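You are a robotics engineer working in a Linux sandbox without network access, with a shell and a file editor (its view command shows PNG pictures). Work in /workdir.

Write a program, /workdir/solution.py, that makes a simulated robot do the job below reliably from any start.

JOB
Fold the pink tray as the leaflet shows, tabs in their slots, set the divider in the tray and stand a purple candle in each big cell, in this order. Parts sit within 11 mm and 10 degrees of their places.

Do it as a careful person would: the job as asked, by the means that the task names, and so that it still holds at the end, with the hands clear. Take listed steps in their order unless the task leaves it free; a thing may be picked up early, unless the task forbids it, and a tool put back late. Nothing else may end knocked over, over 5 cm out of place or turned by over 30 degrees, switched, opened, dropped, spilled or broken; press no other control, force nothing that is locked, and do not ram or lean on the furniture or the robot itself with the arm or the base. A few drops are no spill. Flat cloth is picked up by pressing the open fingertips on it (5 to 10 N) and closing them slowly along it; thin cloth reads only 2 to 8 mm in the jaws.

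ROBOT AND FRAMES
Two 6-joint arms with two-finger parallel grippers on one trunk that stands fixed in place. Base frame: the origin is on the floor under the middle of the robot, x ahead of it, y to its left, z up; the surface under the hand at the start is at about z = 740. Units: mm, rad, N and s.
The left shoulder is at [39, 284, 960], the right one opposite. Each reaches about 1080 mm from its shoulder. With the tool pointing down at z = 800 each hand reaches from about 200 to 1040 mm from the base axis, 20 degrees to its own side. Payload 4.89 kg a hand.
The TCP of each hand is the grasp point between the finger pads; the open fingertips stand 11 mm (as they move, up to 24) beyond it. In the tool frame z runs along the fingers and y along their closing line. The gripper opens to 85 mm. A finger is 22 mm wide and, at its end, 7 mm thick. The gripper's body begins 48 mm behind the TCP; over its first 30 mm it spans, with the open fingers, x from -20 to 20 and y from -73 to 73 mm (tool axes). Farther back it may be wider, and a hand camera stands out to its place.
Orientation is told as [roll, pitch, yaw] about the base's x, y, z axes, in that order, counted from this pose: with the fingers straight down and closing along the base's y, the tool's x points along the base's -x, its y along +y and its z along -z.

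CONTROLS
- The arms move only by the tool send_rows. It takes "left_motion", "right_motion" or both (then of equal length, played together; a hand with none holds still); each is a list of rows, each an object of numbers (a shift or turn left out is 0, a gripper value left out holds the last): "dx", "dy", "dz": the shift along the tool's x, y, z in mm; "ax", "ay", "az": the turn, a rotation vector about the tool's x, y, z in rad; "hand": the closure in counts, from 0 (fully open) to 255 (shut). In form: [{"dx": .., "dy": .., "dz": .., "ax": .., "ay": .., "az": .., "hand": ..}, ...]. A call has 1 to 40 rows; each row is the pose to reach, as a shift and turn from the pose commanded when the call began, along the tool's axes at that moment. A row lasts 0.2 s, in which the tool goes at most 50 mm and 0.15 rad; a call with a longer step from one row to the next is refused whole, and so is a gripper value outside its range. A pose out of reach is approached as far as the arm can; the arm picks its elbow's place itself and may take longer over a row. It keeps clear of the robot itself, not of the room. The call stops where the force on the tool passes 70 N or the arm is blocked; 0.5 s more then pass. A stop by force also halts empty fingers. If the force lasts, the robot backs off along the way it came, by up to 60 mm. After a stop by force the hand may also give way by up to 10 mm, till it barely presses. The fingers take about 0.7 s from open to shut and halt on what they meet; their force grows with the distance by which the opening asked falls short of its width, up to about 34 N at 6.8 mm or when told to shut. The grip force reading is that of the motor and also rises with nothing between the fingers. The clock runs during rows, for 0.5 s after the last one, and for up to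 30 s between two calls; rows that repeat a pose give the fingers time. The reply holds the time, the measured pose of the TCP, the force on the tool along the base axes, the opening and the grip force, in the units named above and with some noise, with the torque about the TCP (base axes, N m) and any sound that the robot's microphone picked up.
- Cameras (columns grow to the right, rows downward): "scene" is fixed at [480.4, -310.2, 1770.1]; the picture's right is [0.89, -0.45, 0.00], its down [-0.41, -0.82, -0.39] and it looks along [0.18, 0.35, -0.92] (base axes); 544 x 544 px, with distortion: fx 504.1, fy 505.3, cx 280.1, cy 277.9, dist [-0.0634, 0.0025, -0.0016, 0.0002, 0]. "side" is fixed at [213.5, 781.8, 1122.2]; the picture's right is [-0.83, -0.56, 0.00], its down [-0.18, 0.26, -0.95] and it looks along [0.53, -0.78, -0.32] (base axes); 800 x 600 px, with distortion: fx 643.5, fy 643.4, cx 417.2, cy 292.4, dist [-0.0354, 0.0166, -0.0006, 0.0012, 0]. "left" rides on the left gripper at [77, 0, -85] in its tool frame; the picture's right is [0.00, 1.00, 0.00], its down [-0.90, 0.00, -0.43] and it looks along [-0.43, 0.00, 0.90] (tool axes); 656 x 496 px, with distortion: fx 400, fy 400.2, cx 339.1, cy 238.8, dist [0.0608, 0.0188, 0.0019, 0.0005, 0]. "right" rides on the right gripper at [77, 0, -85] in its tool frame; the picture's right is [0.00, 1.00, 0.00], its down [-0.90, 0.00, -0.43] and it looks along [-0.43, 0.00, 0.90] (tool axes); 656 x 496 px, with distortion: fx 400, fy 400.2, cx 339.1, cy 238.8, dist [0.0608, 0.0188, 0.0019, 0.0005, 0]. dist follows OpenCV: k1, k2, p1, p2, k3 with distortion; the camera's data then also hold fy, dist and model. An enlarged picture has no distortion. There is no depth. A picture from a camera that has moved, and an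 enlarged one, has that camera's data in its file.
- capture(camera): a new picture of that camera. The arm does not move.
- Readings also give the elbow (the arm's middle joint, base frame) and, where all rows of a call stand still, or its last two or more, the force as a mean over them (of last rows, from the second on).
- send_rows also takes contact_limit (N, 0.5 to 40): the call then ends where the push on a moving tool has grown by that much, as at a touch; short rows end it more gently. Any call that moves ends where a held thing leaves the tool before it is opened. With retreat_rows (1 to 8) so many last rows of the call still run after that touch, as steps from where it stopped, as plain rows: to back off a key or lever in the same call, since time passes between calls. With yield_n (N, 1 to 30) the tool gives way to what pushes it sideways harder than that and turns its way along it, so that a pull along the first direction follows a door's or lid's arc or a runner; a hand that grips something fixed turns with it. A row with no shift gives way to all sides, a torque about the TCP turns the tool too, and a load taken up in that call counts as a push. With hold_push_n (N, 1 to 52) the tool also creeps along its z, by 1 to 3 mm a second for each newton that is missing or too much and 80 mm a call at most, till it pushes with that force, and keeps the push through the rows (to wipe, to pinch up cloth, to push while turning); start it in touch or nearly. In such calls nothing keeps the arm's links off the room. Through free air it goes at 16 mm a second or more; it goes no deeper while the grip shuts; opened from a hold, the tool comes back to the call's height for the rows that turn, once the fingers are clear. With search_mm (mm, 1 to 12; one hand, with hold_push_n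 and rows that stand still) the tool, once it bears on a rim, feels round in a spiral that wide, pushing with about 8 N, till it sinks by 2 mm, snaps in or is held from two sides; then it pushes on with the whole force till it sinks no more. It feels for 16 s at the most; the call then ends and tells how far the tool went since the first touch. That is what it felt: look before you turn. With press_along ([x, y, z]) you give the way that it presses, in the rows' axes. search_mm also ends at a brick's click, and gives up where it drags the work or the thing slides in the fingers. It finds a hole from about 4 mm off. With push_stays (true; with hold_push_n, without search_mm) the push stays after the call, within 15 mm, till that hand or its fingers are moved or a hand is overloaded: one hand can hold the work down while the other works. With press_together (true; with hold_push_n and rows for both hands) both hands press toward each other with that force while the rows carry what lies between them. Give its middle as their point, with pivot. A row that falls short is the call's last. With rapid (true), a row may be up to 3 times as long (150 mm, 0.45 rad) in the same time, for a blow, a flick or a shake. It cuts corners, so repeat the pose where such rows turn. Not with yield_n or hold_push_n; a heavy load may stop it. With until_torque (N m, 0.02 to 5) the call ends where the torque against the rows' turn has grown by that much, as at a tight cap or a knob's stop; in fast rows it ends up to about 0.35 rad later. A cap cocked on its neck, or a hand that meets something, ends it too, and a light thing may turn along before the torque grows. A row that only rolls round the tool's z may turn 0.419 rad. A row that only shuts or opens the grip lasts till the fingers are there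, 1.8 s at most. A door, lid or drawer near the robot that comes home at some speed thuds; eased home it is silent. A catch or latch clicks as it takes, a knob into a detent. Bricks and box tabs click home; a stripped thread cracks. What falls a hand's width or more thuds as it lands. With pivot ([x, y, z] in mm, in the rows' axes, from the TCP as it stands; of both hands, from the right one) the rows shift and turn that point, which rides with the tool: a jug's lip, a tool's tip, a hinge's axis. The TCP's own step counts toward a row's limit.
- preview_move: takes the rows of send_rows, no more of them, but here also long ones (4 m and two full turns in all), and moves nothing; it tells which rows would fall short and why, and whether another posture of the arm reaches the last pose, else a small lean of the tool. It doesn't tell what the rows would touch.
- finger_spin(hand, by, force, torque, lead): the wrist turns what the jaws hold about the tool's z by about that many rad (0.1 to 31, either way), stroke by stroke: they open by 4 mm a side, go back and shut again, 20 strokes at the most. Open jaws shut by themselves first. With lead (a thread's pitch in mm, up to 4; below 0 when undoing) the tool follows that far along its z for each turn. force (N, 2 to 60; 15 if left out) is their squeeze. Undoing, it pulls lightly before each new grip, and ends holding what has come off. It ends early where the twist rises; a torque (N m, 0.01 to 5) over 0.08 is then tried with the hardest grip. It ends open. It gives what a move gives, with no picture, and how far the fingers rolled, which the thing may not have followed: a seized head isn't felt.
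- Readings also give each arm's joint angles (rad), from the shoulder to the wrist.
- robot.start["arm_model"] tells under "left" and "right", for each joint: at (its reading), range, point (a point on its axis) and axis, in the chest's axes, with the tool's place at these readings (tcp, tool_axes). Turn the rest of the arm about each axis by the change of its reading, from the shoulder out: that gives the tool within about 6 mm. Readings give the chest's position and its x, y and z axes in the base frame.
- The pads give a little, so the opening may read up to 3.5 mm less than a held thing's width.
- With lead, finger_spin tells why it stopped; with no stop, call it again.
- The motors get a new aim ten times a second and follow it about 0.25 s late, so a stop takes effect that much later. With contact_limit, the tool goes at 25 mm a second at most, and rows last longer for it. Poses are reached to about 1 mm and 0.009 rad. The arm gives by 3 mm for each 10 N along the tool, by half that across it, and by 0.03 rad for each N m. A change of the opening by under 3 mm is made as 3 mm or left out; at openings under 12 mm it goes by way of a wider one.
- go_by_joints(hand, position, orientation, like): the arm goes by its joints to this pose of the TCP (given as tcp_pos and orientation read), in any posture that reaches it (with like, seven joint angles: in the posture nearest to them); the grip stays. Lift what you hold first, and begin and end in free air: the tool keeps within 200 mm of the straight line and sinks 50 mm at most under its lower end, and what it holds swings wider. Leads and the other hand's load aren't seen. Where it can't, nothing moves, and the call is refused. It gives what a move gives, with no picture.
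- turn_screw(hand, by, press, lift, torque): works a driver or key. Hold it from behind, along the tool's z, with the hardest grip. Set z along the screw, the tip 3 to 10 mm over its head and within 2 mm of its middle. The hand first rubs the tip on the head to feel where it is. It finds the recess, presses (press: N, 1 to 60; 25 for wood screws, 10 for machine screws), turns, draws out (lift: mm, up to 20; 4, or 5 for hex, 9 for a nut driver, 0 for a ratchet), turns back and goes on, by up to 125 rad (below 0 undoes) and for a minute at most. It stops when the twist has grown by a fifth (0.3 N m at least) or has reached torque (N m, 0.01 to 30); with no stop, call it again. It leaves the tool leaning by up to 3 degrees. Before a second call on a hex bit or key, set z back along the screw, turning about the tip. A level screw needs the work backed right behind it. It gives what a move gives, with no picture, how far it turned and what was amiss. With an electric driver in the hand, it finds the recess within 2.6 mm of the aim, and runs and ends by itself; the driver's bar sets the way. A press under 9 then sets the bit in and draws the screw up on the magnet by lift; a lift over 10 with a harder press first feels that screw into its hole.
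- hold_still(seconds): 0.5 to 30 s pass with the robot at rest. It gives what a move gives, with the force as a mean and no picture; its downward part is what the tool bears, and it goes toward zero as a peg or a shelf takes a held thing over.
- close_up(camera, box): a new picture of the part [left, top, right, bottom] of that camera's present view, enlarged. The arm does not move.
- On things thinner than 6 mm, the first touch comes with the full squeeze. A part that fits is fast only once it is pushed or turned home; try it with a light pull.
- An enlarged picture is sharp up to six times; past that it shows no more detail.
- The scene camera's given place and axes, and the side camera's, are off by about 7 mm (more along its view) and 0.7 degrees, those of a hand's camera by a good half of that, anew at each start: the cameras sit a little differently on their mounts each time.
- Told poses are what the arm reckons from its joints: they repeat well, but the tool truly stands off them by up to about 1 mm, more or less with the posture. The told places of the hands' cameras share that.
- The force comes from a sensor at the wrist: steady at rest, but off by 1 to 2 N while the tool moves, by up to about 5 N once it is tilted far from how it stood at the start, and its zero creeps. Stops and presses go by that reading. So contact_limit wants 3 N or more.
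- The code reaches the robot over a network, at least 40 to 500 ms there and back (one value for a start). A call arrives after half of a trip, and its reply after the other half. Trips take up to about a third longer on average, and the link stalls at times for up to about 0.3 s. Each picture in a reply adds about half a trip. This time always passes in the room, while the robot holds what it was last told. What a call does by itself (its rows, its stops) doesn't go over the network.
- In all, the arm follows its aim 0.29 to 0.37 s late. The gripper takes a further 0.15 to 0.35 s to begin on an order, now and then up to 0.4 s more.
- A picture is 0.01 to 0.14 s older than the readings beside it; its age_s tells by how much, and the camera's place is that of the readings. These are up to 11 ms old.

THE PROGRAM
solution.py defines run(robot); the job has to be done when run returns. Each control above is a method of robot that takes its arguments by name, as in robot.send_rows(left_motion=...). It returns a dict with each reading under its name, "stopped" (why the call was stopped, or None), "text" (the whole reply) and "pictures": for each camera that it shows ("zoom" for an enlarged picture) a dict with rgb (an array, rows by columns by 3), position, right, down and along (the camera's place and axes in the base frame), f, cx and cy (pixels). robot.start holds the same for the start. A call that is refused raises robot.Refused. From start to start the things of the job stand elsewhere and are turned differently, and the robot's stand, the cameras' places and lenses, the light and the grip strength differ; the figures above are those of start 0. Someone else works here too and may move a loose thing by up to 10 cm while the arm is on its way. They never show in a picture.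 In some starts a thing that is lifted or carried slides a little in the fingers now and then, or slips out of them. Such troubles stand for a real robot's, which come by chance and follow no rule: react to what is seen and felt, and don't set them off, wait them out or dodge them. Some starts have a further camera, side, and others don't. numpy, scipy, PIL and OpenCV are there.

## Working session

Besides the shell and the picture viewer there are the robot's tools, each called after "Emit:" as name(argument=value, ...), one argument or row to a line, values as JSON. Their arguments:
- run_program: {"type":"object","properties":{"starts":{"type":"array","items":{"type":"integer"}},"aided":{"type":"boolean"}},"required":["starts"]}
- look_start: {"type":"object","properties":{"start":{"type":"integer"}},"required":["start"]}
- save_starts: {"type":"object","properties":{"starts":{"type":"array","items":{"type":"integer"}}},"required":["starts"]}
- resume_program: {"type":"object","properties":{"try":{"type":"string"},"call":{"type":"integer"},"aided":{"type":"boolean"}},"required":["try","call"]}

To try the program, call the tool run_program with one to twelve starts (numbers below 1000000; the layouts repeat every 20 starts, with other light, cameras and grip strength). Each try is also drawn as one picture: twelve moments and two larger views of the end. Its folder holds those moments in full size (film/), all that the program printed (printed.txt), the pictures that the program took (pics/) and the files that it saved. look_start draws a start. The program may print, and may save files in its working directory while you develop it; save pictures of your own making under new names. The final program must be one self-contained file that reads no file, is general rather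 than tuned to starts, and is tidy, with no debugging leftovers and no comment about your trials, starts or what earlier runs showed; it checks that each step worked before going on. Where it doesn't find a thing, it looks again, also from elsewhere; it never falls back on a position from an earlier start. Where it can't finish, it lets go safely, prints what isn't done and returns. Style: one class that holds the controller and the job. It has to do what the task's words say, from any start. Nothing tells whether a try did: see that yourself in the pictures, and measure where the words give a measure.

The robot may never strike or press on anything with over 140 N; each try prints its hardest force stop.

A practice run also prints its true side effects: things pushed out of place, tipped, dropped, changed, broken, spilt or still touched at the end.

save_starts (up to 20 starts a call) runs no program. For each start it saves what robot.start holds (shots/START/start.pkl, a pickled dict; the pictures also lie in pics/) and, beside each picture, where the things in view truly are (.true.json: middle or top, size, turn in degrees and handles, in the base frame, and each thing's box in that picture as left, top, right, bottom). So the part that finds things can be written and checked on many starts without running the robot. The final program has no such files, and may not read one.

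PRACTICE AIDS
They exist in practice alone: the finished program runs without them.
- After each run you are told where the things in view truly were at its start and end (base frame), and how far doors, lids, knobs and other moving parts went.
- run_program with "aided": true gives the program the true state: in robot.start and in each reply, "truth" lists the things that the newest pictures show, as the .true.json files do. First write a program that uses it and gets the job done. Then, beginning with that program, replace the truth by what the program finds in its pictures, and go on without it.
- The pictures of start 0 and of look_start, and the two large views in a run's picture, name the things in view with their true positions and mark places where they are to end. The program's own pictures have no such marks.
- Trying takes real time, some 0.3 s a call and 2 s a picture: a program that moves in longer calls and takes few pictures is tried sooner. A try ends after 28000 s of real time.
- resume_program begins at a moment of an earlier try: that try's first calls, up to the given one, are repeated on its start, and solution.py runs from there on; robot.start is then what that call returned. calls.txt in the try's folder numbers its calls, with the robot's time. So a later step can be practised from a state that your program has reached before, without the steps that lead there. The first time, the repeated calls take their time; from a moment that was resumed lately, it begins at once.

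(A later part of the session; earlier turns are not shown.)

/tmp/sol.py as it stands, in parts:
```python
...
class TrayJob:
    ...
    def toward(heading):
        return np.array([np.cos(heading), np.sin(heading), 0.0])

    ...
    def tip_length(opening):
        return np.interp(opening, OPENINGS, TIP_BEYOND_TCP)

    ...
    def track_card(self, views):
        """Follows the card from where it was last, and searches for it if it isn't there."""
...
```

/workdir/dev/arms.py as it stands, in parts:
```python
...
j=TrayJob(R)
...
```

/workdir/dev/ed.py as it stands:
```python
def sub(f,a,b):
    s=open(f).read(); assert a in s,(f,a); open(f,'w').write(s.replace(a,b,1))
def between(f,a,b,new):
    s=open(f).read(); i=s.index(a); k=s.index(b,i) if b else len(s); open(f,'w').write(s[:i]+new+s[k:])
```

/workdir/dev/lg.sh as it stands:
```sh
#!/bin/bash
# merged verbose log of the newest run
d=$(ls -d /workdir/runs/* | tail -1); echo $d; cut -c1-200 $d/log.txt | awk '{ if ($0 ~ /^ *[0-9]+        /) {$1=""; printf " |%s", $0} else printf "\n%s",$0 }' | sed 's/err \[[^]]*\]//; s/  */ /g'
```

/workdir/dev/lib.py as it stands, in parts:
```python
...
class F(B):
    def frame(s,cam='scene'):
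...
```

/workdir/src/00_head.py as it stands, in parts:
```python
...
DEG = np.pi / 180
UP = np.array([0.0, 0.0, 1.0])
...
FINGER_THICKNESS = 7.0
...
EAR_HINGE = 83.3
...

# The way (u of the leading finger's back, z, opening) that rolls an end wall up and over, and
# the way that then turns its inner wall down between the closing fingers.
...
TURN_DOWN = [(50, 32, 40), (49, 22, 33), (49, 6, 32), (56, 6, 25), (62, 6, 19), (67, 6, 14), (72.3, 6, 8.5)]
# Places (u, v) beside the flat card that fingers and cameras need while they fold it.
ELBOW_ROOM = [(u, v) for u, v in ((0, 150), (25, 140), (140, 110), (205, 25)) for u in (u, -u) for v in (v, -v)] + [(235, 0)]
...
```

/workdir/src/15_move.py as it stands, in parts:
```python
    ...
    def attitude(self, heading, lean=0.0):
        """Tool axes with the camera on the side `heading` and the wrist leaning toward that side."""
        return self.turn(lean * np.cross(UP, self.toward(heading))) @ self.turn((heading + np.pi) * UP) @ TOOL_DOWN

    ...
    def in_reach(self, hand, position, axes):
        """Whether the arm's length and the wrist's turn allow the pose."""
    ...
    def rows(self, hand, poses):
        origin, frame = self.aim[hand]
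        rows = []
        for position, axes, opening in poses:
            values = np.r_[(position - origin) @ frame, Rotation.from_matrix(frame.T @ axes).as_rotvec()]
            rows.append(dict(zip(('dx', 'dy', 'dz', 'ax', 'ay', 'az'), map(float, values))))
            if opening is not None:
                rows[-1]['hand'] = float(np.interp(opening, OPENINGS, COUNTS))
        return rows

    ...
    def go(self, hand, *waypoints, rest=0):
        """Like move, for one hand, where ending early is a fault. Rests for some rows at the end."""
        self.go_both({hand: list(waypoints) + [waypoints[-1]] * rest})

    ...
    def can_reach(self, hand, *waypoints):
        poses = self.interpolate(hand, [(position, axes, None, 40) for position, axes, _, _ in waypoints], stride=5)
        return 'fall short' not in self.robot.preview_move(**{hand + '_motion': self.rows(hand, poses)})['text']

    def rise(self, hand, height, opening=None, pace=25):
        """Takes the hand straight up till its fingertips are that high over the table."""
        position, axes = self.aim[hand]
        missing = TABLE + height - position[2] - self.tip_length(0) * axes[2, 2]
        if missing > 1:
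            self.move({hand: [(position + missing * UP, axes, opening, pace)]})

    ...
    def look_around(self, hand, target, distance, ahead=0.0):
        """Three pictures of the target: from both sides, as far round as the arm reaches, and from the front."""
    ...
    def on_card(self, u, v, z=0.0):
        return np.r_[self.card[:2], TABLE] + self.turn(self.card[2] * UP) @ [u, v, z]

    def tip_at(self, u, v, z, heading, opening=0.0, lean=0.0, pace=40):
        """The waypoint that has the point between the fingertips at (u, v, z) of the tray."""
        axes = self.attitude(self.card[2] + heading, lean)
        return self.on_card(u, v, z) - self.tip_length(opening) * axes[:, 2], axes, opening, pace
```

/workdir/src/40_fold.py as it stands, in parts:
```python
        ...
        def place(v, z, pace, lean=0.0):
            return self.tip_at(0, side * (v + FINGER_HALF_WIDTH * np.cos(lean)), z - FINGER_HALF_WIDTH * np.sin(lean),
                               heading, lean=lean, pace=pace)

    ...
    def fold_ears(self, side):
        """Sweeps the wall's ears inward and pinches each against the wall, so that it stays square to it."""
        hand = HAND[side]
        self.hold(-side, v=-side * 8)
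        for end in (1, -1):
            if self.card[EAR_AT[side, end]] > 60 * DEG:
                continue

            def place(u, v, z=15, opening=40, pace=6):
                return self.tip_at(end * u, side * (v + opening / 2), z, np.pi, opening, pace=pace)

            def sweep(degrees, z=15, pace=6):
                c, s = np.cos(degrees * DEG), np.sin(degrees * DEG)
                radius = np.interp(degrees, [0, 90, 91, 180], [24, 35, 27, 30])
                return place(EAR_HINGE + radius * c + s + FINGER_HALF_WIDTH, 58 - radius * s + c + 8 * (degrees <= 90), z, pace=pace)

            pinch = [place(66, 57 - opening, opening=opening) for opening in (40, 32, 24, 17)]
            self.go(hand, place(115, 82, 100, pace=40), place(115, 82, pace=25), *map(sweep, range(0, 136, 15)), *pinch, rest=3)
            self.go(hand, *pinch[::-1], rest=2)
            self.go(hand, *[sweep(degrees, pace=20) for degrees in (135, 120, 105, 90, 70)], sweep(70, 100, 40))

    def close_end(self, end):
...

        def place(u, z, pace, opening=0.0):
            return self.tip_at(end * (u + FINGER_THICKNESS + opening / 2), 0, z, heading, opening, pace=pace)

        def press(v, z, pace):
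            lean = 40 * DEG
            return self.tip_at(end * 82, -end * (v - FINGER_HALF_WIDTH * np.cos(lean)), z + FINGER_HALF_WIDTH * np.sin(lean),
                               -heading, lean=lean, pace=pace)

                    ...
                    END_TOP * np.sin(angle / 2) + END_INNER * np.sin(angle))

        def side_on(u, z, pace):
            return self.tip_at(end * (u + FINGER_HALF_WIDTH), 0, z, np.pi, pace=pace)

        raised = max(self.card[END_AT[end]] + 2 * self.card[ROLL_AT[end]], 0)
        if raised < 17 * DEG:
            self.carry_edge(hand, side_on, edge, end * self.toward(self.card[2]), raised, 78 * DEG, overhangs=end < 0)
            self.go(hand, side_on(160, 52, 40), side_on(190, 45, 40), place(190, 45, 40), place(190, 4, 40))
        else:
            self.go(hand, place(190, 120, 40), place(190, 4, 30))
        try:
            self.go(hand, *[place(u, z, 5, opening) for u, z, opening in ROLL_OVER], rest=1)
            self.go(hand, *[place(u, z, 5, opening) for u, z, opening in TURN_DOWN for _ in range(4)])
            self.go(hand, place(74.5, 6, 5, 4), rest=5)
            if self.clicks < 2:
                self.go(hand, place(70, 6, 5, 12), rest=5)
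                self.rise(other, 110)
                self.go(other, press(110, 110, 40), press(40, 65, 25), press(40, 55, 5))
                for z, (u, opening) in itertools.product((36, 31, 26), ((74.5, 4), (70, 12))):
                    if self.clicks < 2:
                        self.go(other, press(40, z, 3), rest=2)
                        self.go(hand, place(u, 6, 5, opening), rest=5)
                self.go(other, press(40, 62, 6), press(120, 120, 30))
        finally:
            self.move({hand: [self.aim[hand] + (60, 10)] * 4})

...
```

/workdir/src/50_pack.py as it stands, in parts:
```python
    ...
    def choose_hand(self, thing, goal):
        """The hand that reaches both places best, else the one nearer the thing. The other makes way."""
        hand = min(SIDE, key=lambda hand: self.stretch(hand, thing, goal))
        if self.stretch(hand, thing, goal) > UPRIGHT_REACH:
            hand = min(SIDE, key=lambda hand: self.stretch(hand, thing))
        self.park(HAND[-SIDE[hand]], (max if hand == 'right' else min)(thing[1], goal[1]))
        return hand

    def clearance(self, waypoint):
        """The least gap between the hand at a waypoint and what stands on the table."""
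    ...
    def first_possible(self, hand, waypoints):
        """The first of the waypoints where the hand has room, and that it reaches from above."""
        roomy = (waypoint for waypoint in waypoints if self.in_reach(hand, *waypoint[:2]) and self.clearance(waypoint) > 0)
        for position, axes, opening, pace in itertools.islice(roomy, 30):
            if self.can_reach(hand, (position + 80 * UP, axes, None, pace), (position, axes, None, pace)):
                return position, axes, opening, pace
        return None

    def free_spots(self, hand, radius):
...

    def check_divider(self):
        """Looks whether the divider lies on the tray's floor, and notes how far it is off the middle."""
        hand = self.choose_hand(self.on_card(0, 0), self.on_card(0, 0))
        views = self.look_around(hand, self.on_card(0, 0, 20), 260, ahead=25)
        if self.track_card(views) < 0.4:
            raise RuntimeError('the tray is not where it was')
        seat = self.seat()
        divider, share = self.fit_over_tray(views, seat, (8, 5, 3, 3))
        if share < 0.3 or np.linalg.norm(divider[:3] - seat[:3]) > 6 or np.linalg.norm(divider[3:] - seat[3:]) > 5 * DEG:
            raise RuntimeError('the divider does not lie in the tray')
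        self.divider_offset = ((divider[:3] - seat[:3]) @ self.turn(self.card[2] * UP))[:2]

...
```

```bash
cd /workdir; dev/lg.sh | tr '|' '\n' | tail -90 | paste - - | cut -c1-330; ls runs/043*/pics
```

```text
 466 other [-0.2 0.3 11.1] [-4.5 -1.6 21.6]	 467 l [181.3 -0.2 28.9] F [4.5 0.6 1.9] w0.0 clk 0
 467 other [-0.2 0.3 11.1] [-4.7 -1.5 21.5]	 468 l [178. -0.3 32.3] F [3.6 0.4 1.6] w0.0 clk 0
 468 other [-0.2 0.4 11.1] [-4.7 -1.5 21.3]	 469 l [174.8 -0.4 35.2] F [3.1 1.9 1.1] w0.0 clk 0
 469 other [-0.2 0.4 11.1] [-4.6 -1.6 21.6]	 470 l [170.8 -0.3 38.4] F [ 2.5 -0.5 0.5] w0.0 clk 0
 470 other [-0.1 0.4 11.1] [-4.8 -1.3 21.3]	 472 l [166.8 -0.3 40.9] F [ 1.3 -0.3 -0.3] w0.0 clk 0
 472 other [-0.1 0.4 11.1] [-4.6 -1.2 21.5]	 473 l [163.1 -0.4 43.3] F [1.3 0.6 0.3] w0.0 clk 0
 473 other [-0.1 0.4 11.1] [-4.6 -1.2 21.3]	 474 l [157.9 -0.5 44.9] F [ 1.3 -0.4 0.2] w0.0 clk 0
 474 other [-0.1 0.4 11.1] [-4.4 -1.3 21.4]	 476 l [153.2 -0.4 45. ] F [ 1.6 -0.8 1.2] w0.0 clk 0
 476 other [-0. 0.4 11.1] [-4.5 -1.1 21.5]	 478 l [169.4 -0.5 51.3] F [-1.3 -0.2 -0.7] w0.0 clk 0
 478 other [-0. 0.5 11.1] [-4.4 -1. 21.3]	 480 l [199.7 -0. 44.7] F [-0.8 -0.2 -0.7] w0.0 clk 0
 480 other [-0. 0.5 11.1] [-4.2 -1.1 21.4]	 483 l [195.8 -1. 44.4] F [-1.1 -0.2 0. ] w0.0 clk 0
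 483 other [ 0.1 0.5 11.1] [-3.9 -0.7 21.1]	 484 l [195.9 -0.2 4.3] F [0.1 0.2 0. ] w0.0 clk 0
 484 other [ 0.2 0.5 11.1] [-3.5 -0.5 21. ]	 486 l [185.3 -0.4 4.5] F [2.3 0.1 0.5] w0.0 clk 0
 486 other [ 0.2 0.6 11.1] [-3.9 -0.8 21.4]	 488 l [171.4 -0.3 12.2] F [0.5 0.7 0. ] w0.0 clk 0
 488 other [ 0.2 0.6 11.1] [-3.9 -0.8 21.2]	 490 l [155.9 -0.3 20.5] F [ 0.6 -0.1 0. ] w0.0 clk 0
 490 other [ 0.2 0.6 11.1] [-3.4 -0.6 21.2]	 492 l [142. 0.2 26.3] F [ 0.5 -0.1 -0.5] w0.0 clk 0
 492 other [ 0.3 0.6 11.1] [-3.2 -0.4 21. ]	 494 l [130.2 0. 39. ] F [ 1.2 -0.5 -0.5] w0.0 clk 0
 494 other [ 0.3 0.6 11.1] [-3.4 -0.3 21.2]	 495 l [118.8 -0. 48.2] F [ 0.7 -0.4 -0.5] w0.0 clk 0
 495 other [ 0.3 0.6 11.1] [-3.2 -0.7 21.2]	 497 l [106.1 0.4 53.7] F [ 1.6 -0.4 0.6] w0.0 clk 0
 497 other [ 0.5 0.6 11.1] [-3.2 -0.4 21. ]	 498 l [92.3 -0.1 55.3] F [ 0.5 -0.2 1. ] w0.0 clk 0
 498 other [ 0.5 0.7 11.1] [-3.1 -0.2 21.3]	 500 l [77.8 -0.3 54.8] F [0. 0.4 1.4] w0.0 clk 0
 500 other [ 0.5 0.7 11.1] [-3.1 -0.5 21. ]	 502 l [89.8 0.2 54.3] F [-0.5 -0.2 1.2] w27.9 clk 0
 502 other [ 0.5 0.7 11.1] [-3.2 -0.4 21.1]	 503 l [101.2 0. 53.2] F [-0.1 -0.4 -0.2] w54.9 clk 0
 503 other [ 0.5 0.7 11.1] [-3.1 -0.2 21.2]	 505 l [93.3 0.1 48.4] F [-1.4 0.7 9.1] w55.5 clk 0
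 505 other [ 0.5 0.7 11.1] [-2.5 0.3 20.8]	 507 l [83.2 0.3 43.7] F [-7. 0.2 15.5] w51.1 clk 0
 507 other [ 0.6 0.7 11.1] [-1.8 0.3 20.2]	 508 l [75.2 0.3 41.2] F [-5.8 0.6 22. ] w41.5 clk 0
 508 other [ 0.6 0.7 11.1] [-1.7 0.4 20.3]	 510 l [67.4 -0.1 37.5] F [-17.5 2.1 36.8] w37.2 clk 0
 510 other [ 0.8 0.7 11.1] [-0.2 1.1 19.3]	 515 l [71.7 0.1 5.6] F [-2.2 -0.2 -0.7] w31.6 clk 0
 515 other [ 1. 0.7 11.1] [-1.9 -1.1 22.1]	 517 l [75.2 -0.2 5.8] F [-1.5 -1. -0.8] w24.8 clk 0
 517 other [ 1. 0.7 11.1] [-1.9 -1.2 22.3]	 518 l [78.2 0.1 5.2] F [-2.8 0.1 -1.1] w18.9 clk 0
 518 other [ 1.1 0.6 11. ] [-1.6 -1.2 22.5]	 520 l [81.4 -0.1 6.1] F [-2.6 -0.6 -0.7] w14.3 clk 0
 520 other [ 0.9 0.7 11. ] [-1.3 -0.7 22.1]	 522 l [83.2 -0.3 5.8] F [-1.9 -1.3 -0.8] w8.4 clk 0
 522 other [ 1. 0.7 11. ] [-1.8 -0.7 22.5]	 525 l [83.7 0.2 5.7] F [1.2 0.9 0.6] w6.5 clk 0
 525 other [ 1. 0.8 11. ] [-2. -0.9 22.6]	 527 l [83.2 0.1 5.9] F [-1.6 -1.1 0. ] w11.5 clk 0
 527 other [ 1. 0.8 11. ] [-1.9 -0.7 22.6]	 529 STOP ['right'] a pose was out of reach
 529 r [-35.6 -0.1 79.9] F [-0.8 0.7 1.5] w0.0 clk 0	 532 r [ 81.6 -101.7 117.6] F [-0.5 2.1 0.8] w0.0 clk 0
 532 other [ 0. -0.1 -0.1] [-1. -0.9 -0.2]	 534 r [ 82.5 -33.5 72.9] F [-0.4 -3.7 2.4] w0.0 clk 0
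 534 other [ 0.1 1.5 -0.4] [-0.3 5.5 -1. ]	 535 r [ 81.8 -32. 62.3] F [-0.3 2.2 1. ] w0.0 clk 0
 535 other [ 0. -0.2 -0.3] [0. 0.1 0.1]	 538 r [ 82.1 -31.4 55.1] F [-4.7 -0.6 22.8] w0.0 clk 0
 538 other [ 0.4 0. -0.3] [ 3. 1.2 -1.3]	 540 l [84.5 0.2 5.6] F [ 7.1 0.8 -0.1] w7.1 clk 0
 540 other [-0.9 -0.3 11. ] [-6.8 -1.2 21.8]	 542 r [ 81. -31.3 54. ] F [-7.2 -0.3 21.5] w0.0 clk 2
 542 other [ 0.9 0.4 -0.4] [ 6.9 1.8 -0.2]	 545 l [82.9 -0.6 5.8] F [ 1.2 -0.4 -0.5] w12.4 clk 2
 545 other [-0.1 0.4 10.3] [-2.5 2.8 19.4]	 548 r [ 81.8 -32.1 67.9] F [-0.2 0.6 -3.4] w0.0 clk 2
 548 other [ 0.7 -0.1 1. ] [-1.2 0.7 3. ]	 549 r [ 81.7 -111.9 127.7] F [0.2 2.5 0.4] w0.0 clk 2
 549 other [-0.8 -0.1 0. ] [ 0.2 -0.1 0.7]	 552 l [82.2 0.1 11.3] F [ 0.2 -0.6 0.7] w60.1 clk 2
208_right.json
208_right.png
213_left.json
213_left.png
```

```bash
cd /workdir; for s in 4 0 19 2; do echo --- $s; sed -n '/put_in_divider/,$p' runs/041_start$s/log.txt | cut -c1-150 | grep -v 'filled\|>> survey\|>> park\|>> put_in\|>> check' | awk '/no reach/{n++; next} {if(n) print "   (" n " no reach)"; n=0; print}'; done
```

```text
--- 4
 474 card ll [571.2 230.1] 2.6 91 91 91 91 91 91 91 91 91 91 sh0.66 @573,231,741/4 bw=89 fw=89 lbe=90 liw=87 low=90 lwt=94 rbe=90 rfe=90 riw=89 row=89
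 474 survey div [ 577.5 -104.5  762.1] cand [710.  14.] [800.   2.] [ 732. -146.]
 474 >> set_divider
 492 divider [579.0, -103.0, 762.0] err[-0.1 -0.1 -1.4] tilt 0/0 dyaw -0.4 sh0.64
 492  pose left [559.4 -86.4 782. ] wrist [0. 0. 1.] cam [ 0.6  0.8 -0. ] clear 17
 513 card l [573. 229.] 3.2 91 91 91 91 91 91 91 91 91 91 sh0.62 @573,231,741/4 bw=89 fw=89 lbe=90 lfe=90 liw=87 low=90 lwt=94 rbe=90 riw=89 row=89 rw
 513  divfit [-1.3  0.6  0.5] [570.0, 231.0, 816.0] err[-0.1 -0.3 -2. ] tilt 2/2 dyaw -0.9 sh0.71
 520  lower left -1.3 [ 0.1 -0.3  0.6]
 536  divfit [ 0.9 -0.3  1.8] [574.0, 230.0, 751.0] err[-1.   0.   1.3] tilt 1/0 dyaw -0.8 sh0.91
 542 card ll [571.2 231.3] 3.3 91 91 91 91 91 91 91 91 91 91 sh0.62 @573,231,741/4 bw=89 fw=89 lbe=90 liw=87 low=90 lwt=94 rbe=90 rfe=90 riw=89 row=89
 542 survey div [ 578.9 -103.1  760.6] cand [710.  14.] [800.   2.] [ 732. -146.]
 542 >> move_candle [710.  14. 766.] 0
 556 candle [708.0, 13.0, 773.0] err[-0.   0.1 -0.2] tilt 1/0 h40 sh0.85
 556  pose left [707.9  13.  795.9] wrist [-0. -0.  1.] cam [-0.8  0.5  0. ] clear 22
 560  recheck [0.6 0.1 0. ] [708.0, 13.0, 773.0] err[ 0.5  0.2 -0.2] tilt 1/0 h40 sh0.86 w57.4
 571  recheck [ 0.7 -0.4 -5. ] [625.0, 233.0, 831.0] err[ 0.3  1.  -2. ] tilt 1/2 h76 sh0.76 w39.7
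 571  divfit [2.4 0.1 0. ] [574.0, 230.0, 751.0] err[ 0.5  1.1 -0.5] tilt 0/0 dyaw -0.8 sh0.92
 577  lower left -1.9 [ 0.1 -0.3  0.5]
 588 survey div [ 578.9 -103.1  760.6] cand [626. 234.] [796.   0.] [ 732. -146.]
 588 >> move_candle [796.   0. 766.] 1
 602 candle [808.0, 4.0, 759.0] err[-0.4  0.8 -0.3] tilt 88/88 h10 sh0.77
   (6 no reach)
 602  pose left [808.7   5.  771. ] wrist [0.2 0.  1. ] cam [-1.  -0.2  0.2] clear 9
 607  recheck [0.7 0.4 0. ] [808.0, 4.0, 759.0] err[ 0.3  1.2 -0.3] tilt 88/88 h10 sh0.66 w57.4
 615  recheck [ 0.4  1.  -3.4] [807.0, 4.0, 847.0] err[ 1.   1.8 -4.1] tilt 88/88 h10 sh0.74 w38.8
 615  pose left [538.2 334.7 775.9] wrist [-0.  -0.2  1. ] cam [0.2 1.  0.2] clear 14
 624  lower left -2.6 [0.2 0.  0.6]
 636 card ll [571.1 231. ] 3.3 91 91 91 91 91 91 91 91 91 91 sh0.65 @573,231,741/4 bw=89 fw=89 lbe=90 liw=87 low=90 lwt=94 rbe=90 rfe=90 riw=89 row=89
 636 survey div [ 578.9 -103.1  760.6] cand [624. 232.] [ 732. -146.] [536. 336.]
 636 >> move_candle [536. 336. 766.] 1
 650 candle [538.0, 332.0, 759.0] err[-0.3 -0.1  0.2] tilt 88/88 h-100 sh0.78
 650  pose left [537.1 328.7 770.9] wrist [-0.1 -0.3  0.9] cam [-0.2 -0.9 -0.3] clear 2
 653  recheck [0.1 0.2 0. ] [538.0, 332.0, 759.0] err[-0.3  0.1  0.2] tilt 88/88 h-100 sh0.56 w57.4
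 662  recheck [-0.9  5.4 -3.1] [537.0, 334.0, 845.0] err[-0.3  3.3 -2.3] tilt 88/88 h-100 sh0.72 w38.8
 662  pose left [544.2 354.  769. ] wrist [0.2 0.9 0.4] cam [-0.1 -0.4  0.9] clear 10
 670  lower left -2.8 [-1.5 -1.1 -0.3]
 682 survey div [ 578.9 -103.1  760.6] cand [624. 234.] [540. 340.] [ 732. -146.]
 682 >> move_candle [540. 340. 766.] 1
 696 candle [542.0, 342.0, 760.0] err[-0.6  0.1  0.1] tilt 2/0 h142 sh0.81
 696  pose left [541.6 342.  783.2] wrist [-0. -0.  1.] cam [-1.   0.2  0. ] clear 13
 700  recheck [0.4 0.4 0. ] [542.0, 342.0, 760.0] err[-0.1  0.5  0.1] tilt 2/0 h142 sh0.89 w57.4
 710  recheck [ 0.6  0.3 -1.3] [573.0, 230.0, 833.0] err[-0.8  0.8 -0.3] tilt 2/0 h154 sh0.79 w39.1
 710  divfit [1.2 0.7 0. ] [574.0, 230.0, 751.0] err[-0.1  0.7 -0.5] tilt 0/0 dyaw -0.8 sh0.90
 716  lower left -1.4 [0.4 0.  0.3]
 727 survey div [ 578.9 -103.1  760.6] cand [626. 234.] [572. 230.] [ 732. -146.]
 727 >> move_candle [ 732. -146.  766.] 2
 741 candle [738.0, -148.0, 759.0] err[-0.6 -0.9 -0.3] tilt 87/88 h-83 sh0.85
 741  pose right [ 738.  -154.1  769.5] wrist [ 0.1 -0.5  0.9] cam [ 0.1 -0.9 -0.5] clear 6
 748  recheck [0.2 0.7 0. ] [738.0, -148.0, 759.0] err[-0.4 -0.2 -0.3] tilt 87/88 h-83 sh0.71 w57.4
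 757  recheck [ 0.2  2.6 -1.4] [738.0, -148.0, 846.0] err[-0.4  1.7 -2.4] tilt 87/88 h-83 sh0.70 w38.8
 757  pose right [ 545.9 -180.2  768.4] wrist [ 0.4 -0.7  0.5] cam [-0.3  0.5  0.8] clear 7
 767  lower right -1.9 [-1.2 -0.6  1.9]
 781 survey div [ 578.9 -103.1  760.6] cand [626. 234.] [572. 230.] [ 542. -172.]
 781 >> move_candle [ 542. -172.  766.] 2
 796 candle [542.0, -171.0, 760.0] err[-0.4  0.4 -0.3] tilt 2/0 h71 sh0.79
 796  pose left [ 541.5 -170.8  782.7] wrist [-0. -0.  1.] cam [-0.6  0.8  0. ] clear 22
 801  recheck [ 0.8 -0.1  0. ] [542.0, -171.0, 760.0] err[ 0.4  0.3 -0.3] tilt 2/0 h71 sh0.88 w58.0
 809 !! move_candle the fingers missed it
 821 survey div [ 578.9 -103.1  760.6] cand [626. 234.] [572. 230.] [ 494. -232.]
 821 >> move_candle [ 494. -232.  766.] 2
 835 candle [495.0, -232.0, 760.0] err[-0.2  0.5  0.1] tilt 1/0 h52 sh0.83
 835  pose left [ 494.8 -231.6  783.1] wrist [-0. -0.  1.] cam [-0.6  0.8  0. ] clear 23
 840  recheck [ 0.5 -0.2  0. ] [495.0, -232.0, 760.0] err[0.3 0.3 0.1] tilt 1/0 h52 sh0.84 w58.0
 852  recheck [ 0.9  0.8 -1.9] [572.0, 230.0, 834.0] err[ 0.5  1.4 -1.9] tilt 1/0 h111 sh0.51 w39.7
 852  divfit [1.3 0.4 0. ] [574.0, 230.0, 751.0] err[-0.3  0.5 -0.5] tilt 0/0 dyaw -0.9 sh0.91
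 858  lower left -1.9 [ 0.1 -0.3  0. ]
 870 card ll [571.3 230.1] 3.0 91 91 91 91 91 91 91 91 91 91 sh0.69 @573,231,741/4 bw=89 fw=89 lbe=90 liw=87 low=90 lwt=94 rbe=90 rfe=90 riw=89 row=89
 870 survey div [ 578.9 -103.1  760.6] cand [626. 234.] [572. 230.] [518. 226.]
 870 >> move_candle [518. 226. 766.] 2
 883 candle [519.0, 226.0, 762.0] err[-0.2  0.4  1.2] tilt 6/0 h44 sh0.54
 883  pose left [518.4 226.1 786.2] wrist [-0. -0.  1.] cam [-0.9  0.4  0. ] clear 7
 888  recheck [0.1 0.5 0. ] [519.0, 226.0, 762.0] err[-0.1  0.9  1.2] tilt 6/0 h44 sh0.40 w57.4
 898  recheck [ 1.3  1.  -3.4] [572.0, 229.0, 832.0] err[ 0.6  2.2 -1.4] tilt 0/6 h68 sh0.14 w39.1
 898  recheck [ 1.1  0.4 -2.6] [572.0, 229.0, 832.0] err[ 0.1  0.9 -0.6] tilt 8/6 h-118 sh0.45 w39.1
 898  divfit [1.8 1.1 0. ] [574.0, 230.0, 751.0] err[ 0.   1.  -0.5] tilt 0/0 dyaw -0.7 sh0.86
 904  lower left -1.2 [ 0.4 -0.3  0.5]
 916 card ll [571.2 230.9] 3.1 91 91 91 91 91 91 91 91 91 91 sh0.63 @573,231,741/4 bw=89 fw=89 lbe=90 liw=87 low=90 lwt=94 rbe=90 rfe=90 riw=89 row=89
 916 survey div [ 578.9 -103.1  760.6] cand [626. 234.] [572. 230.] [522. 226.]
 916 >> move_candle [522. 226. 766.] 2
 930 candle [519.0, 228.0, 762.0] err[-0.3 -0.   1.5] tilt 2/0 h-61 sh0.67
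 930  pose left [518.5 228.2 786.5] wrist [-0. -0.  1.] cam [-0.9  0.4  0. ] clear 7
 935  recheck [0.2 0.6 0. ] [519.0, 228.0, 762.0] err[-0.2  0.5  1.5] tilt 2/0 h-61 sh0.53 w58.0
 945  recheck [ 1.9  0.2 -4.4] [572.0, 230.0, 832.0] err[ 1.3  0.9 -2.4] tilt 2/0 h-35 sh0.46 w39.1
 945  divfit [1.6 0.1 0. ] [574.0, 230.0, 751.0] err[-0.3  0.6 -0.5] tilt 0/0 dyaw -0.7 sh0.86
 951  lower left -3.2 [ 0.4 -0.2  0.2]
 962 card ll [571.3 230.8] 2.9 91 91 91 91 91 91 91 91 91 91 sh0.68 @573,231,741/4 bw=89 fw=89 lbe=90 liw=87 low=90 lwt=94 rbe=90 rfe=90 riw=89 row=89
 962 survey div [ 578.9 -103.1  760.6] cand [626. 234.] [572. 230.] [520. 226.]
 962 >> move_candle [520. 226. 766.] 2
 976 candle [518.0, 227.0, 762.0] err[ 0.2 -0.   1.3] tilt 6/0 h7 sh0.54
 976  pose left [517.7 226.9 786.4] wrist [-0. -0.  1.] cam [-0.9  0.4  0. ] clear 7
 981  recheck [0.4 0.4 0. ] [518.0, 227.0, 762.0] err[0.5 0.4 1.3] tilt 6/0 h7 sh0.34 w58.0
 991  recheck [ 1.   1.2 -3.8] [571.0, 231.0, 832.0] err[ 1.4  1.1 -1.8] tilt 0/5 h0 sh0.35 w39.7
 991  recheck [ 1.6  1.1 -5.1] [571.0, 231.0, 832.0] err[ 1.9  0.6 -3.2] tilt 3/5 h-103 sh0.49 w39.7
 991  divfit [1. 0. 0.] [573.0, 230.0, 751.0] err[ 0.2  0.6 -0.5] tilt 0/0 dyaw 0.1 sh0.89
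 998  lower left -1.9 [0.6 0.1 0.3]
1009 survey div [ 578.9 -103.1  760.6] cand [572. 230.] [626. 234.] [518. 226.]
1009 >> move_candle [518. 226. 766.] 2
1022 candle [518.0, 226.0, 762.0] err[-0.4  0.2  0.8] tilt 5/0 h86 sh0.58
1022  pose left [517.5 225.7 785.9] wrist [-0. -0.  1.] cam [-1.   0.1  0. ] clear 7
1027  recheck [2.5 1.6 0. ] [518.0, 226.0, 762.0] err[2.1 1.8 0.8] tilt 5/0 h86 sh0.11 w57.4
1027 !! move_candle it has been moved
1037 card lll [570.4 230.2] 2.9 91 91 91 91 91 91 91 91 91 91 sh0.68 @572,230,741/3 bw=89 lbe=90 lfe=90 liw=87 low=90 lwt=94 rbe=90 rfe=90 riw=89 row=
1037 survey div [ 578.9 -103.1  760.6] cand [626. 234.] [572. 230.] [516. 226.]
--- 0
 529 survey div [ 618.8 -213.3  754.1] cand [ 754. -222.] [ 820. -196.] [798. -56.]
 529 >> set_divider
 547 divider [616.0, -213.0, 762.0] err[ 1.3  0.2 -0.8] tilt 0/0 dyaw 0.3 sh0.54
 547  pose right [ 607.5 -236.4  782.8] wrist [ 0. -0.  1.] cam [-0.9  0.4  0. ] clear 18
 568  divfit [-0.6  1.8 -1.4] [601.0, 110.0, 814.0] err[ 1.3  0.7 -1.9] tilt 1/1 dyaw 0.8 sh0.82
 576  lower right -1.3 [ 1.  -0.5  1.5]
 596  divfit [-0.5  0.7  1.8] [603.0, 109.0, 751.0] err[0.1 0.8 1.3] tilt 0/0 dyaw -0.5 sh0.84
 604 survey div [ 617.3 -212.8  761.2] cand [ 754. -222.] [ 822. -196.] [798. -56.]
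 604 >> move_candle [798. -56. 766.] 0
 620 candle [796.0, -60.0, 773.0] err[0.2 0.3 0.5] tilt 1/0 h-136 sh0.89
 620  pose right [796.3 -59.6 796.5] wrist [-0. -0.  1.] cam [-0.9 -0.4  0. ] clear 22
 625  recheck [ 0.6 -0.2  0. ] [796.0, -60.0, 773.0] err[0.8 0.1 0.5] tilt 1/0 h-136 sh0.89 w57.2
 637  recheck [ 0.  -0.8 -2.6] [655.0, 117.0, 833.0] err[ 0.7 -0.2 -1.6] tilt 1/0 h-152 sh0.65 w39.6
 637  divfit [2.4 0.1 0. ] [603.0, 109.0, 751.0] err[ 2.   0.6 -0.5] tilt 0/0 dyaw 0.3 sh0.88
 645  lower right -2.1 [-0.7 -0.4  0.2]
 658 survey div [ 617.3 -212.8  761.2] cand [656. 120.] [ 754. -222.] [ 820. -196.]
 658 >> move_candle [ 754. -222.  766.] 1
 673 candle [749.0, -224.0, 773.0] err[0.4 0.2 0.3] tilt 1/0 h-131 sh0.88
 673  pose right [ 749.4 -223.7  796.3] wrist [-0. -0.  1.] cam [-1.  -0.3  0. ] clear 22
 679  recheck [0.3 0.  0. ] [749.0, -224.0, 773.0] err[0.7 0.2 0.3] tilt 1/0 h-131 sh0.85 w57.2
 692  recheck [-1.1 -0.3 -2.6] [601.0, 108.0, 833.0] err[ 0.8  0.2 -1.6] tilt 1/0 h-138 sh0.73 w39.6
 692  divfit [1.5 0.6 0. ] [603.0, 109.0, 751.0] err[ 1.   0.8 -0.5] tilt 0/0 dyaw 0.3 sh0.88
 699  lower right -1.7 [-0.1 -1.   0.8]
 713 survey div [ 617.3 -212.8  761.2] cand [656. 120.] [602. 110.] [ 822. -196.]
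 713 >> move_candle [ 822. -196.  766.] 2
 728 candle [826.0, -200.0, 766.0] err[0.2 0.3 0.2] tilt 28/29 h2 sh0.88
 728  pose right [ 833.9 -199.4  787.9] wrist [0.3 0.  0.9] cam [-0.9 -0.   0.3] clear 19
 734  recheck [ 0.5 -0.1  0. ] [826.0, -200.0, 766.0] err[0.7 0.3 0.2] tilt 28/29 h2 sh0.91 w57.2
 747  recheck [ 3.3  2.4 -4.9] [604.0, 111.0, 832.0] err[ 1.7  0.2 -2.9] tilt 0/1 h-170 sh0.49 w39.6
 747  divfit [2.4 0.2 0. ] [603.0, 109.0, 751.0] err[ 1.4  0.7 -0.5] tilt 0/0 dyaw 0.3 sh0.81
 754  lower right -5.8 [ 0.3 -0.3  2. ]
 767 survey div [ 617.3 -212.8  761.2] cand [656. 120.] [602. 110.] [550. 100.]
--- 19
 527 survey div [559.2 -28.5 767.6] cand [ 734. -128.] [776.   8.] [ 780. -200.]
 527 >> set_divider
 548 divider [562.0, -24.0, 759.0] err[-0.   0.9 -0.5] tilt 6/7 dyaw -0.3 sh0.55
 548  pose left [555.    3.8 777. ] wrist [-0.   0.1  1. ] cam [-1.  -0.2 -0. ] clear 10
 569  divfit [ 0.7  0.  -2.3] [576.0, 245.0, 813.0] err[ 0.9 -0.7 -1.8] tilt 0/1 dyaw -0.0 sh0.75
 577  lower left -1.0 [-0.5 -0.7  0.2]
 596  divfit [-0.6 -0.6  1.6] [576.0, 243.0, 751.0] err[-0.2  0.7  1.1] tilt 0/0 dyaw -0.5 sh0.91
 605 survey div [562.  -23.1 758.5] cand [ 734. -128.] [776.   8.] [ 780. -200.]
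 605 >> move_candle [776.   8. 766.] 0
 622 candle [783.0, 14.0, 759.0] err[-0.1  0.2 -0.6] tilt 86/88 h77 sh0.59
 622  pose left [784.1  19.4 769.2] wrist [0.1 0.5 0.9] cam [ 0.2  0.8 -0.5] clear 6
 631  recheck [ 0.  -1.7  0. ] [783.0, 14.0, 759.0] err[-0.1 -1.4 -0.6] tilt 86/88 h77 sh0.83 w58.0
 642  recheck [-0.  -3.3 -1. ] [783.0, 14.0, 846.0] err[-0.1 -3.1 -2. ] tilt 86/88 h77 sh0.75 w38.8
   (2 no reach)
 642  pose left [546.4 379.2 769.3] wrist [0.4 0.7 0.6] cam [-0.3 -0.5  0.8] clear 8
 655  lower left -2.7 [-0.2  0.   1. ]
 672 survey div [562.  -23.1 758.5] cand [ 736. -128.] [ 780. -200.] [540. 368.]
 672 >> move_candle [540. 368. 766.] 0
 688 candle [542.0, 371.0, 760.0] err[-0.7  0.1 -0.1] tilt 1/0 h97 sh0.81
 688  pose left [541.4 371.  783. ] wrist [-0. -0.  1.] cam [-1.   0.1  0. ] clear 23
 694  recheck [0.1 0.3 0. ] [542.0, 371.0, 760.0] err[-0.5  0.4 -0.1] tilt 1/0 h97 sh0.88 w57.1
 708  recheck [-1.4  0.3 -2. ] [627.0, 257.0, 833.0] err[-0.7  0.7 -1. ] tilt 1/0 h117 sh0.68 w39.3
 708  divfit [1.2 0.8 0. ] [576.0, 243.0, 751.0] err[ 0.4  1.6 -0.5] tilt 0/0 dyaw -0.5 sh0.93
 715  lower left -1.0 [0.3 0.1 0.4]
 729 survey div [562.  -23.1 758.5] cand [ 734. -128.] [628. 256.] [ 780. -200.]
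 729 >> move_candle [ 734. -128.  766.] 1
 747 candle [736.0, -128.0, 773.0] err[ 0.  -0.3  0.7] tilt 1/0 h-144 sh0.89
 747  pose right [ 736.1 -128.2  796.8] wrist [-0. -0.  1.] cam [-0.9 -0.4  0. ] clear 20
 753  recheck [0.4 0.2 0. ] [736.0, -128.0, 773.0] err[ 0.4 -0.1  0.7] tilt 1/0 h-144 sh0.88 w57.1
 768  recheck [-0.4  0.1 -2.7] [575.0, 245.0, 833.0] err[ 0.5 -0.1 -1.7] tilt 1/0 h-154 sh0.76 w39.6
 768  divfit [ 2.3 -0.6  0. ] [576.0, 243.0, 751.0] err[ 1.7  0.6 -0.5] tilt 0/0 dyaw -0.4 sh0.92
 776  lower right -1.9 [-0.1  0.   0.5]
 792 survey div [562.  -23.1 758.5] cand [630. 256.] [576. 244.] [ 780. -200.]
 792 >> move_candle [ 780. -200.  766.] 2
 809 candle [775.0, -198.0, 773.0] err[ 0.5 -0.6  0.6] tilt 1/0 h-164 sh0.86
 809  pose right [ 775.6 -198.6  796.7] wrist [-0. -0.  1.] cam [-1.  -0.3  0. ] clear 22
 815  recheck [0.2 0.3 0. ] [775.0, -198.0, 773.0] err[ 0.7 -0.3  0.6] tilt 1/0 h-164 sh0.87 w57.1
 830  recheck [ 3.6  0.5 -3.4] [578.0, 245.0, 832.0] err[ 1.6 -0.2 -1.4] tilt 1/1 h-167 sh0.43 w39.6
 830  divfit [ 2.4 -0.1  0. ] [576.0, 243.0, 751.0] err[ 1.9  0.5 -0.5] tilt 0/0 dyaw -0.4 sh0.82
 838  lower right -1.4 [ 0.1 -0.1  0.5]
 854 survey div [562.  -23.1 758.5] cand [630. 256.] [576. 244.] [526. 230.]
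--- 2
 432 survey div [ 729.1 -239.6  755.6] cand [ 812. -134.] [786. -54.] [ 636. -116.]
 432 >> set_divider
 448 divider [727.0, -240.0, 762.0] err[ 1.2 -0.5 -0.3] tilt 1/0 dyaw 0.6 sh0.52
 448  pose right [ 715.1 -218.6  783.3] wrist [0. 0. 1.] cam [-0.9 -0.5  0. ] clear 4
 467  divfit [ 1.   1.6 -0.7] [604.0, 79.0, 815.0] err[ 1.9  0.6 -2.2] tilt 0/1 dyaw 0.6 sh0.77
 474  lower right -1.4 [ 0.2 -0.1  0.2]
 493  divfit [0.2 0.9 1.7] [605.0, 81.0, 751.0] err[ 0.6 -1.1  1.2] tilt 0/0 dyaw 0.1 sh0.86
 499 survey div [ 728.2 -240.5  761.7] cand [ 812. -134.] [792. -52.] [ 636. -116.]
 499 >> move_candle [ 636. -116.  766.] 0
 513 candle [635.0, -116.0, 773.0] err[ 1.6 -1.2  0.2] tilt 2/0 h-67 sh0.59
 513  pose right [ 636.5 -117.   796.3] wrist [-0. -0.  1.] cam [-0.9 -0.5  0. ] clear 22
 518  recheck [0.5 0.  0. ] [635.0, -116.0, 773.0] err[ 2.1 -1.2  0.2] tilt 2/0 h-67 sh0.78 w57.2
 528  recheck [ 0.1 -1.2 -1.6] [657.0, 90.0, 833.0] err[ 0.6 -1.3 -0.6] tilt 2/0 h-82 sh0.65 w39.5
 528  divfit [2.1 0.9 0. ] [605.0, 81.0, 751.0] err[ 2.6 -1.  -0.5] tilt 0/0 dyaw 0.4 sh0.94
 535  lower right -1.3 [-0.2  0.2  0.6]
 548 survey div [ 728.2 -240.5  761.7] cand [658.  92.] [ 812. -134.] [790. -52.]
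 548 >> move_candle [790. -52. 766.] 1
 561 candle [788.0, -54.0, 773.0] err[ 1.1 -1.3 -0.1] tilt 3/0 h-134 sh0.52
 561  pose right [789.2 -55.1 796. ] wrist [-0. -0.  1.] cam [-0.9 -0.4  0. ] clear 18
 566  recheck [ 0.5 -0.3  0. ] [788.0, -54.0, 773.0] err[ 1.6 -1.7 -0.1] tilt 3/0 h-134 sh0.84 w57.2
 577  recheck [-0.3 -2.3 -2.5] [603.0, 77.0, 833.0] err[ 1.4 -1.7 -1.5] tilt 3/0 h-148 sh0.74 w39.1
 577  divfit [1.6 0.8 0. ] [605.0, 81.0, 751.0] err[ 1.7 -1.5 -0.5] tilt 0/0 dyaw 0.5 sh0.93
 583  lower right -2.0 [0.2 0.  0.1]
 594 survey div [ 728.2 -240.5  761.7] cand [658.  94.] [606.  82.] [ 812. -134.]
 594 >> move_candle [ 812. -134.  766.] 2
 608 candle [809.0, -136.0, 773.0] err[ 0.7 -1.2  0.5] tilt 3/0 h-135 sh0.49
 608  pose right [ 809.8 -137.   796.6] wrist [-0. -0.  1.] cam [-0.9 -0.4  0. ] clear 22
 613  recheck [ 0.5 -0.4  0. ] [809.0, -136.0, 773.0] err[ 1.2 -1.5  0.5] tilt 3/0 h-135 sh0.89 w58.0
 624  recheck [ 0.7 -2.1 -1.3] [604.0, 78.0, 833.0] err[ 1.  -2.  -0.3] tilt 3/0 h-143 sh0.54 w39.5
 624  divfit [2.2 0.6 0. ] [605.0, 81.0, 751.0] err[ 2.  -1.3 -0.5] tilt 0/0 dyaw 0.4 sh0.92
 630  lower right -1.2 [0.1 0.  0.1]
 641 survey div [ 728.2 -240.5  761.7] cand [658.  94.] [606.  80.] [554.  68.]
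```

```bash
cd /workdir; python - <<'E'
import sys; sys.path.insert(0,'dev')
from ed import sub,between
between('src/00_head.py','# The way (u of the leading','# Places (u, v) beside','''# The way (u and z of the inner fingertip's back, opening, tilt in degrees) that rolls an end wall up and
# over, catches it from outside with the other finger, and turns its inner wall down between the two.
ROLL_OVER = [(179, 4, 0, 0), (165, 12, 0, 0), (150, 20, 0, 0), (136, 26, 0, 0), (124.5, 39, 0, 0), (113, 48, 0, 0),
             (100, 53.5, 0, 0), (86, 55, 0, 0), (72, 54, 0, 0)]
CATCH = [(70, 54, 15, 0), (69, 54, 25, 0), (68, 54, 35, 0), (68, 53.5, 45, 0), (68, 53, 55, 0), (68, 53, 55, 11), (68, 53, 55, 22),
         (68, 53, 47, 22), (67, 53, 39, 22), (66, 52, 32, 22), (60, 52, 28, 22), (54, 51, 31, 22)]
TURN_DOWN = [(51, 38, 31, 10), (50, 26, 31, 0), (49, 6, 32, 0), (56, 6, 25, 0), (62, 6, 19, 0), (67, 6, 14, 0), (72.3, 6, 8.5, 0)]
''')
sub('src/40_fold.py','''        def place(u, z, pace, opening=0.0):
            return self.tip_at(end * (u + FINGER_THICKNESS + opening / 2), 0, z, heading, opening, pace=pace)
''','''        def place(u, z, opening=0.0, tilt=0.0, pace=5):
            axes = self.turn(tilt * DEG * np.cross(UP, end * self.toward(self.card[2]))) @ self.attitude(self.card[2] + heading)
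            back = axes @ [0, FINGER_THICKNESS + opening / 2, self.tip_length(opening)]
            return self.on_card(end * u, 0, z) - back, axes, opening, pace
''')
between('src/40_fold.py',"            self.go(hand, side_on(160, 52, 40)","        finally:",'''            self.go(hand, side_on(160, 52, 40), side_on(190, 45, 40), place(190, 45, pace=40), place(190, 4, pace=40))
        else:
            self.go(hand, place(190, 120, pace=40), place(190, 4, pace=30))
        pinch, slacken = place(74.5, 6, 4), place(70, 6, 12)
        try:
            self.go(hand, *[place(*step) for step in ROLL_OVER], rest=1)
            self.go(hand, *[place(*step) for step in CATCH for _ in range(2)], rest=1)
            self.go(hand, *[place(*step) for step in TURN_DOWN for _ in range(4)])
            self.go(hand, pinch, rest=5)
            if self.clicks < 2:
                self.go(hand, slacken, rest=5)
                self.rise(other, 110)
                self.go(other, press(110, 110, 40), press(40, 65, 25), press(40, 55, 5))
                for z, grip in itertools.product((36, 31, 26), (pinch, slacken)):
                    if self.clicks < 2:
                        self.go(other, press(40, z, 3), rest=2)
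                        self.go(hand, grip, rest=5)
                self.go(other, press(40, 62, 6), press(120, 120, 30))
''')
sub('src/40_fold.py','return self.tip_at(end * 82, -end','return self.tip_at(end * EAR_HINGE, -end')
sub('src/40_fold.py','''            def sweep(degrees, z=15, pace=6):
                c, s = np.cos(degrees * DEG), np.sin(degrees * DEG)
                radius = np.interp(degrees, [0, 90, 91, 180], [24, 35, 27, 30])
''','''            def sweep(degrees, pace=6):
                c, s = np.cos(degrees * DEG), np.sin(degrees * DEG)
                radius = np.interp(degrees, [0, 45, 90, 91, 180], [38, 40, 35, 27, 30])
                z = np.interp(degrees, [0, 15, 75, 105], [12, 8, 8, 15])
''')
sub('src/40_fold.py',"place(115, 82, 100, pace=40), place(115, 82, pace=25)","place(130, 80, 100, pace=40), place(130, 80, pace=25)")
sub('src/40_fold.py',"for degrees in (135, 120, 105, 90, 70)], sweep(70, 100, 40))","for degrees in (135, 120, 105, 90, 70)], place(108, 33, 100, pace=40))")
sub('src/15_move.py','''        rows = []
        for position, axes, opening in poses:
            values = np.r_[(position - origin) @ frame, Rotation.from_matrix(frame.T @ axes).as_rotvec()]
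''','''        rows, last = [], np.zeros(3)
        for position, axes, opening in poses:
            turn = Rotation.from_matrix(frame.T @ axes).as_rotvec()
            last = turn * (1 - 2 * np.pi / np.linalg.norm(turn)) if np.linalg.norm(turn - last) > np.pi else turn
            values = np.r_[(position - origin) @ frame, last]
''')
sub('src/50_pack.py','''        """The first of the waypoints where the hand has room, and that it reaches from above."""
        roomy = (waypoint for waypoint in waypoints if self.in_reach(hand, *waypoint[:2]) and self.clearance(waypoint) > 0)
        for position, axes, opening, pace in itertools.islice(roomy, 30):
            if self.can_reach(hand, (position + 80 * UP, axes, None, pace), (position, axes, None, pace)):
                return position, axes, opening, pace
        return None
''','''        """The first of the waypoints where the hand has room, and that it reaches from behind and from above."""
        def way(position, axes, *_):
            return [(position + offset, axes, None, 40) for offset in (-75 * axes[:, 2], 0, 85 * UP)]

        roomy = (waypoint for waypoint in waypoints
                 if all(self.in_reach(hand, *step[:2]) for step in way(*waypoint)) and self.clearance(waypoint) > 0)
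        return next((waypoint for waypoint in itertools.islice(roomy, 30) if self.can_reach(hand, *way(*waypoint))), None)
''')
sub('src/50_pack.py','''    def check_divider(self):
        """Looks whether the divider lies on the tray's floor, and notes how far it is off the middle."""
        hand = self.choose_hand(self.on_card(0, 0), self.on_card(0, 0))
        views = self.look_around(hand, self.on_card(0, 0, 20), 260, ahead=25)
        if self.track_card(views) < 0.4:
            raise RuntimeError('the tray is not where it was')
        seat = self.seat()
''','''    def look_into_tray(self):
        hand = self.choose_hand(self.on_card(0, 0), self.on_card(0, 0))
        views = self.look_around(hand, self.on_card(0, 0, 20), 260, ahead=25)
        if self.track_card(views) < 0.4:
            raise RuntimeError('the tray is not where it was')
        return views

    def check_divider(self):
        """Looks whether the divider lies on the tray's floor, and notes how far it is off the middle."""
        views = self.look_into_tray()
        seat = self.seat()
''')
print(open('src/90_run.py').read()[1000:2200])
E
python - <<'E'
import sys; sys.path.insert(0,'/workdir/dev')
import os; os.system('cd /workdir; dev/mk.sh')
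from arms import *
j.card[:3]=600,100,0
for end in (1,-1):
    A=j.attitude(end*np.pi/2); print(end,A[:,1].round(2))
E
```

```text
ror('six tries failed')

    def put_in_candles(self):
        failures = 0
        for _ in range(16):
            views = self.survey(widely=failures > 0)
            empty = [index for index in range(len(CELLS)) if not self.is_filled(views, index)]
            if not empty:
                return
            if failures > 5:
                break
            filled = [self.cell(index, 26) for index in range(len(CELLS)) if index not in empty]
            loose = [candle for candle in self.candles if all(np.linalg.norm(candle - cell) > 22 for cell in filled)]
            loose.sort(key=lambda candle: np.linalg.norm(candle - self.on_card(0, 0)))
            done = loose and self.attempt(self.move_candle, loose[failures // 2 % len(loose)], empty[0])
            failures = 0 if done else failures + 1
        raise RuntimeError(f'{len(empty)} of the big cells have no candle')

    def work(self):
        steps = [(self.make_tray, 'folding the tray'), (self.put_in_divider, 'setting the divider in it'),
                 (self.put_in_candles, 'standing the candles in it')]
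        while steps and self.attempt(steps[0][0]):
            steps.pop(0)
        for hand in SIDE:
            se
1 [ 1. -0.  0.]
-1 [-1.  0.  0.]
```

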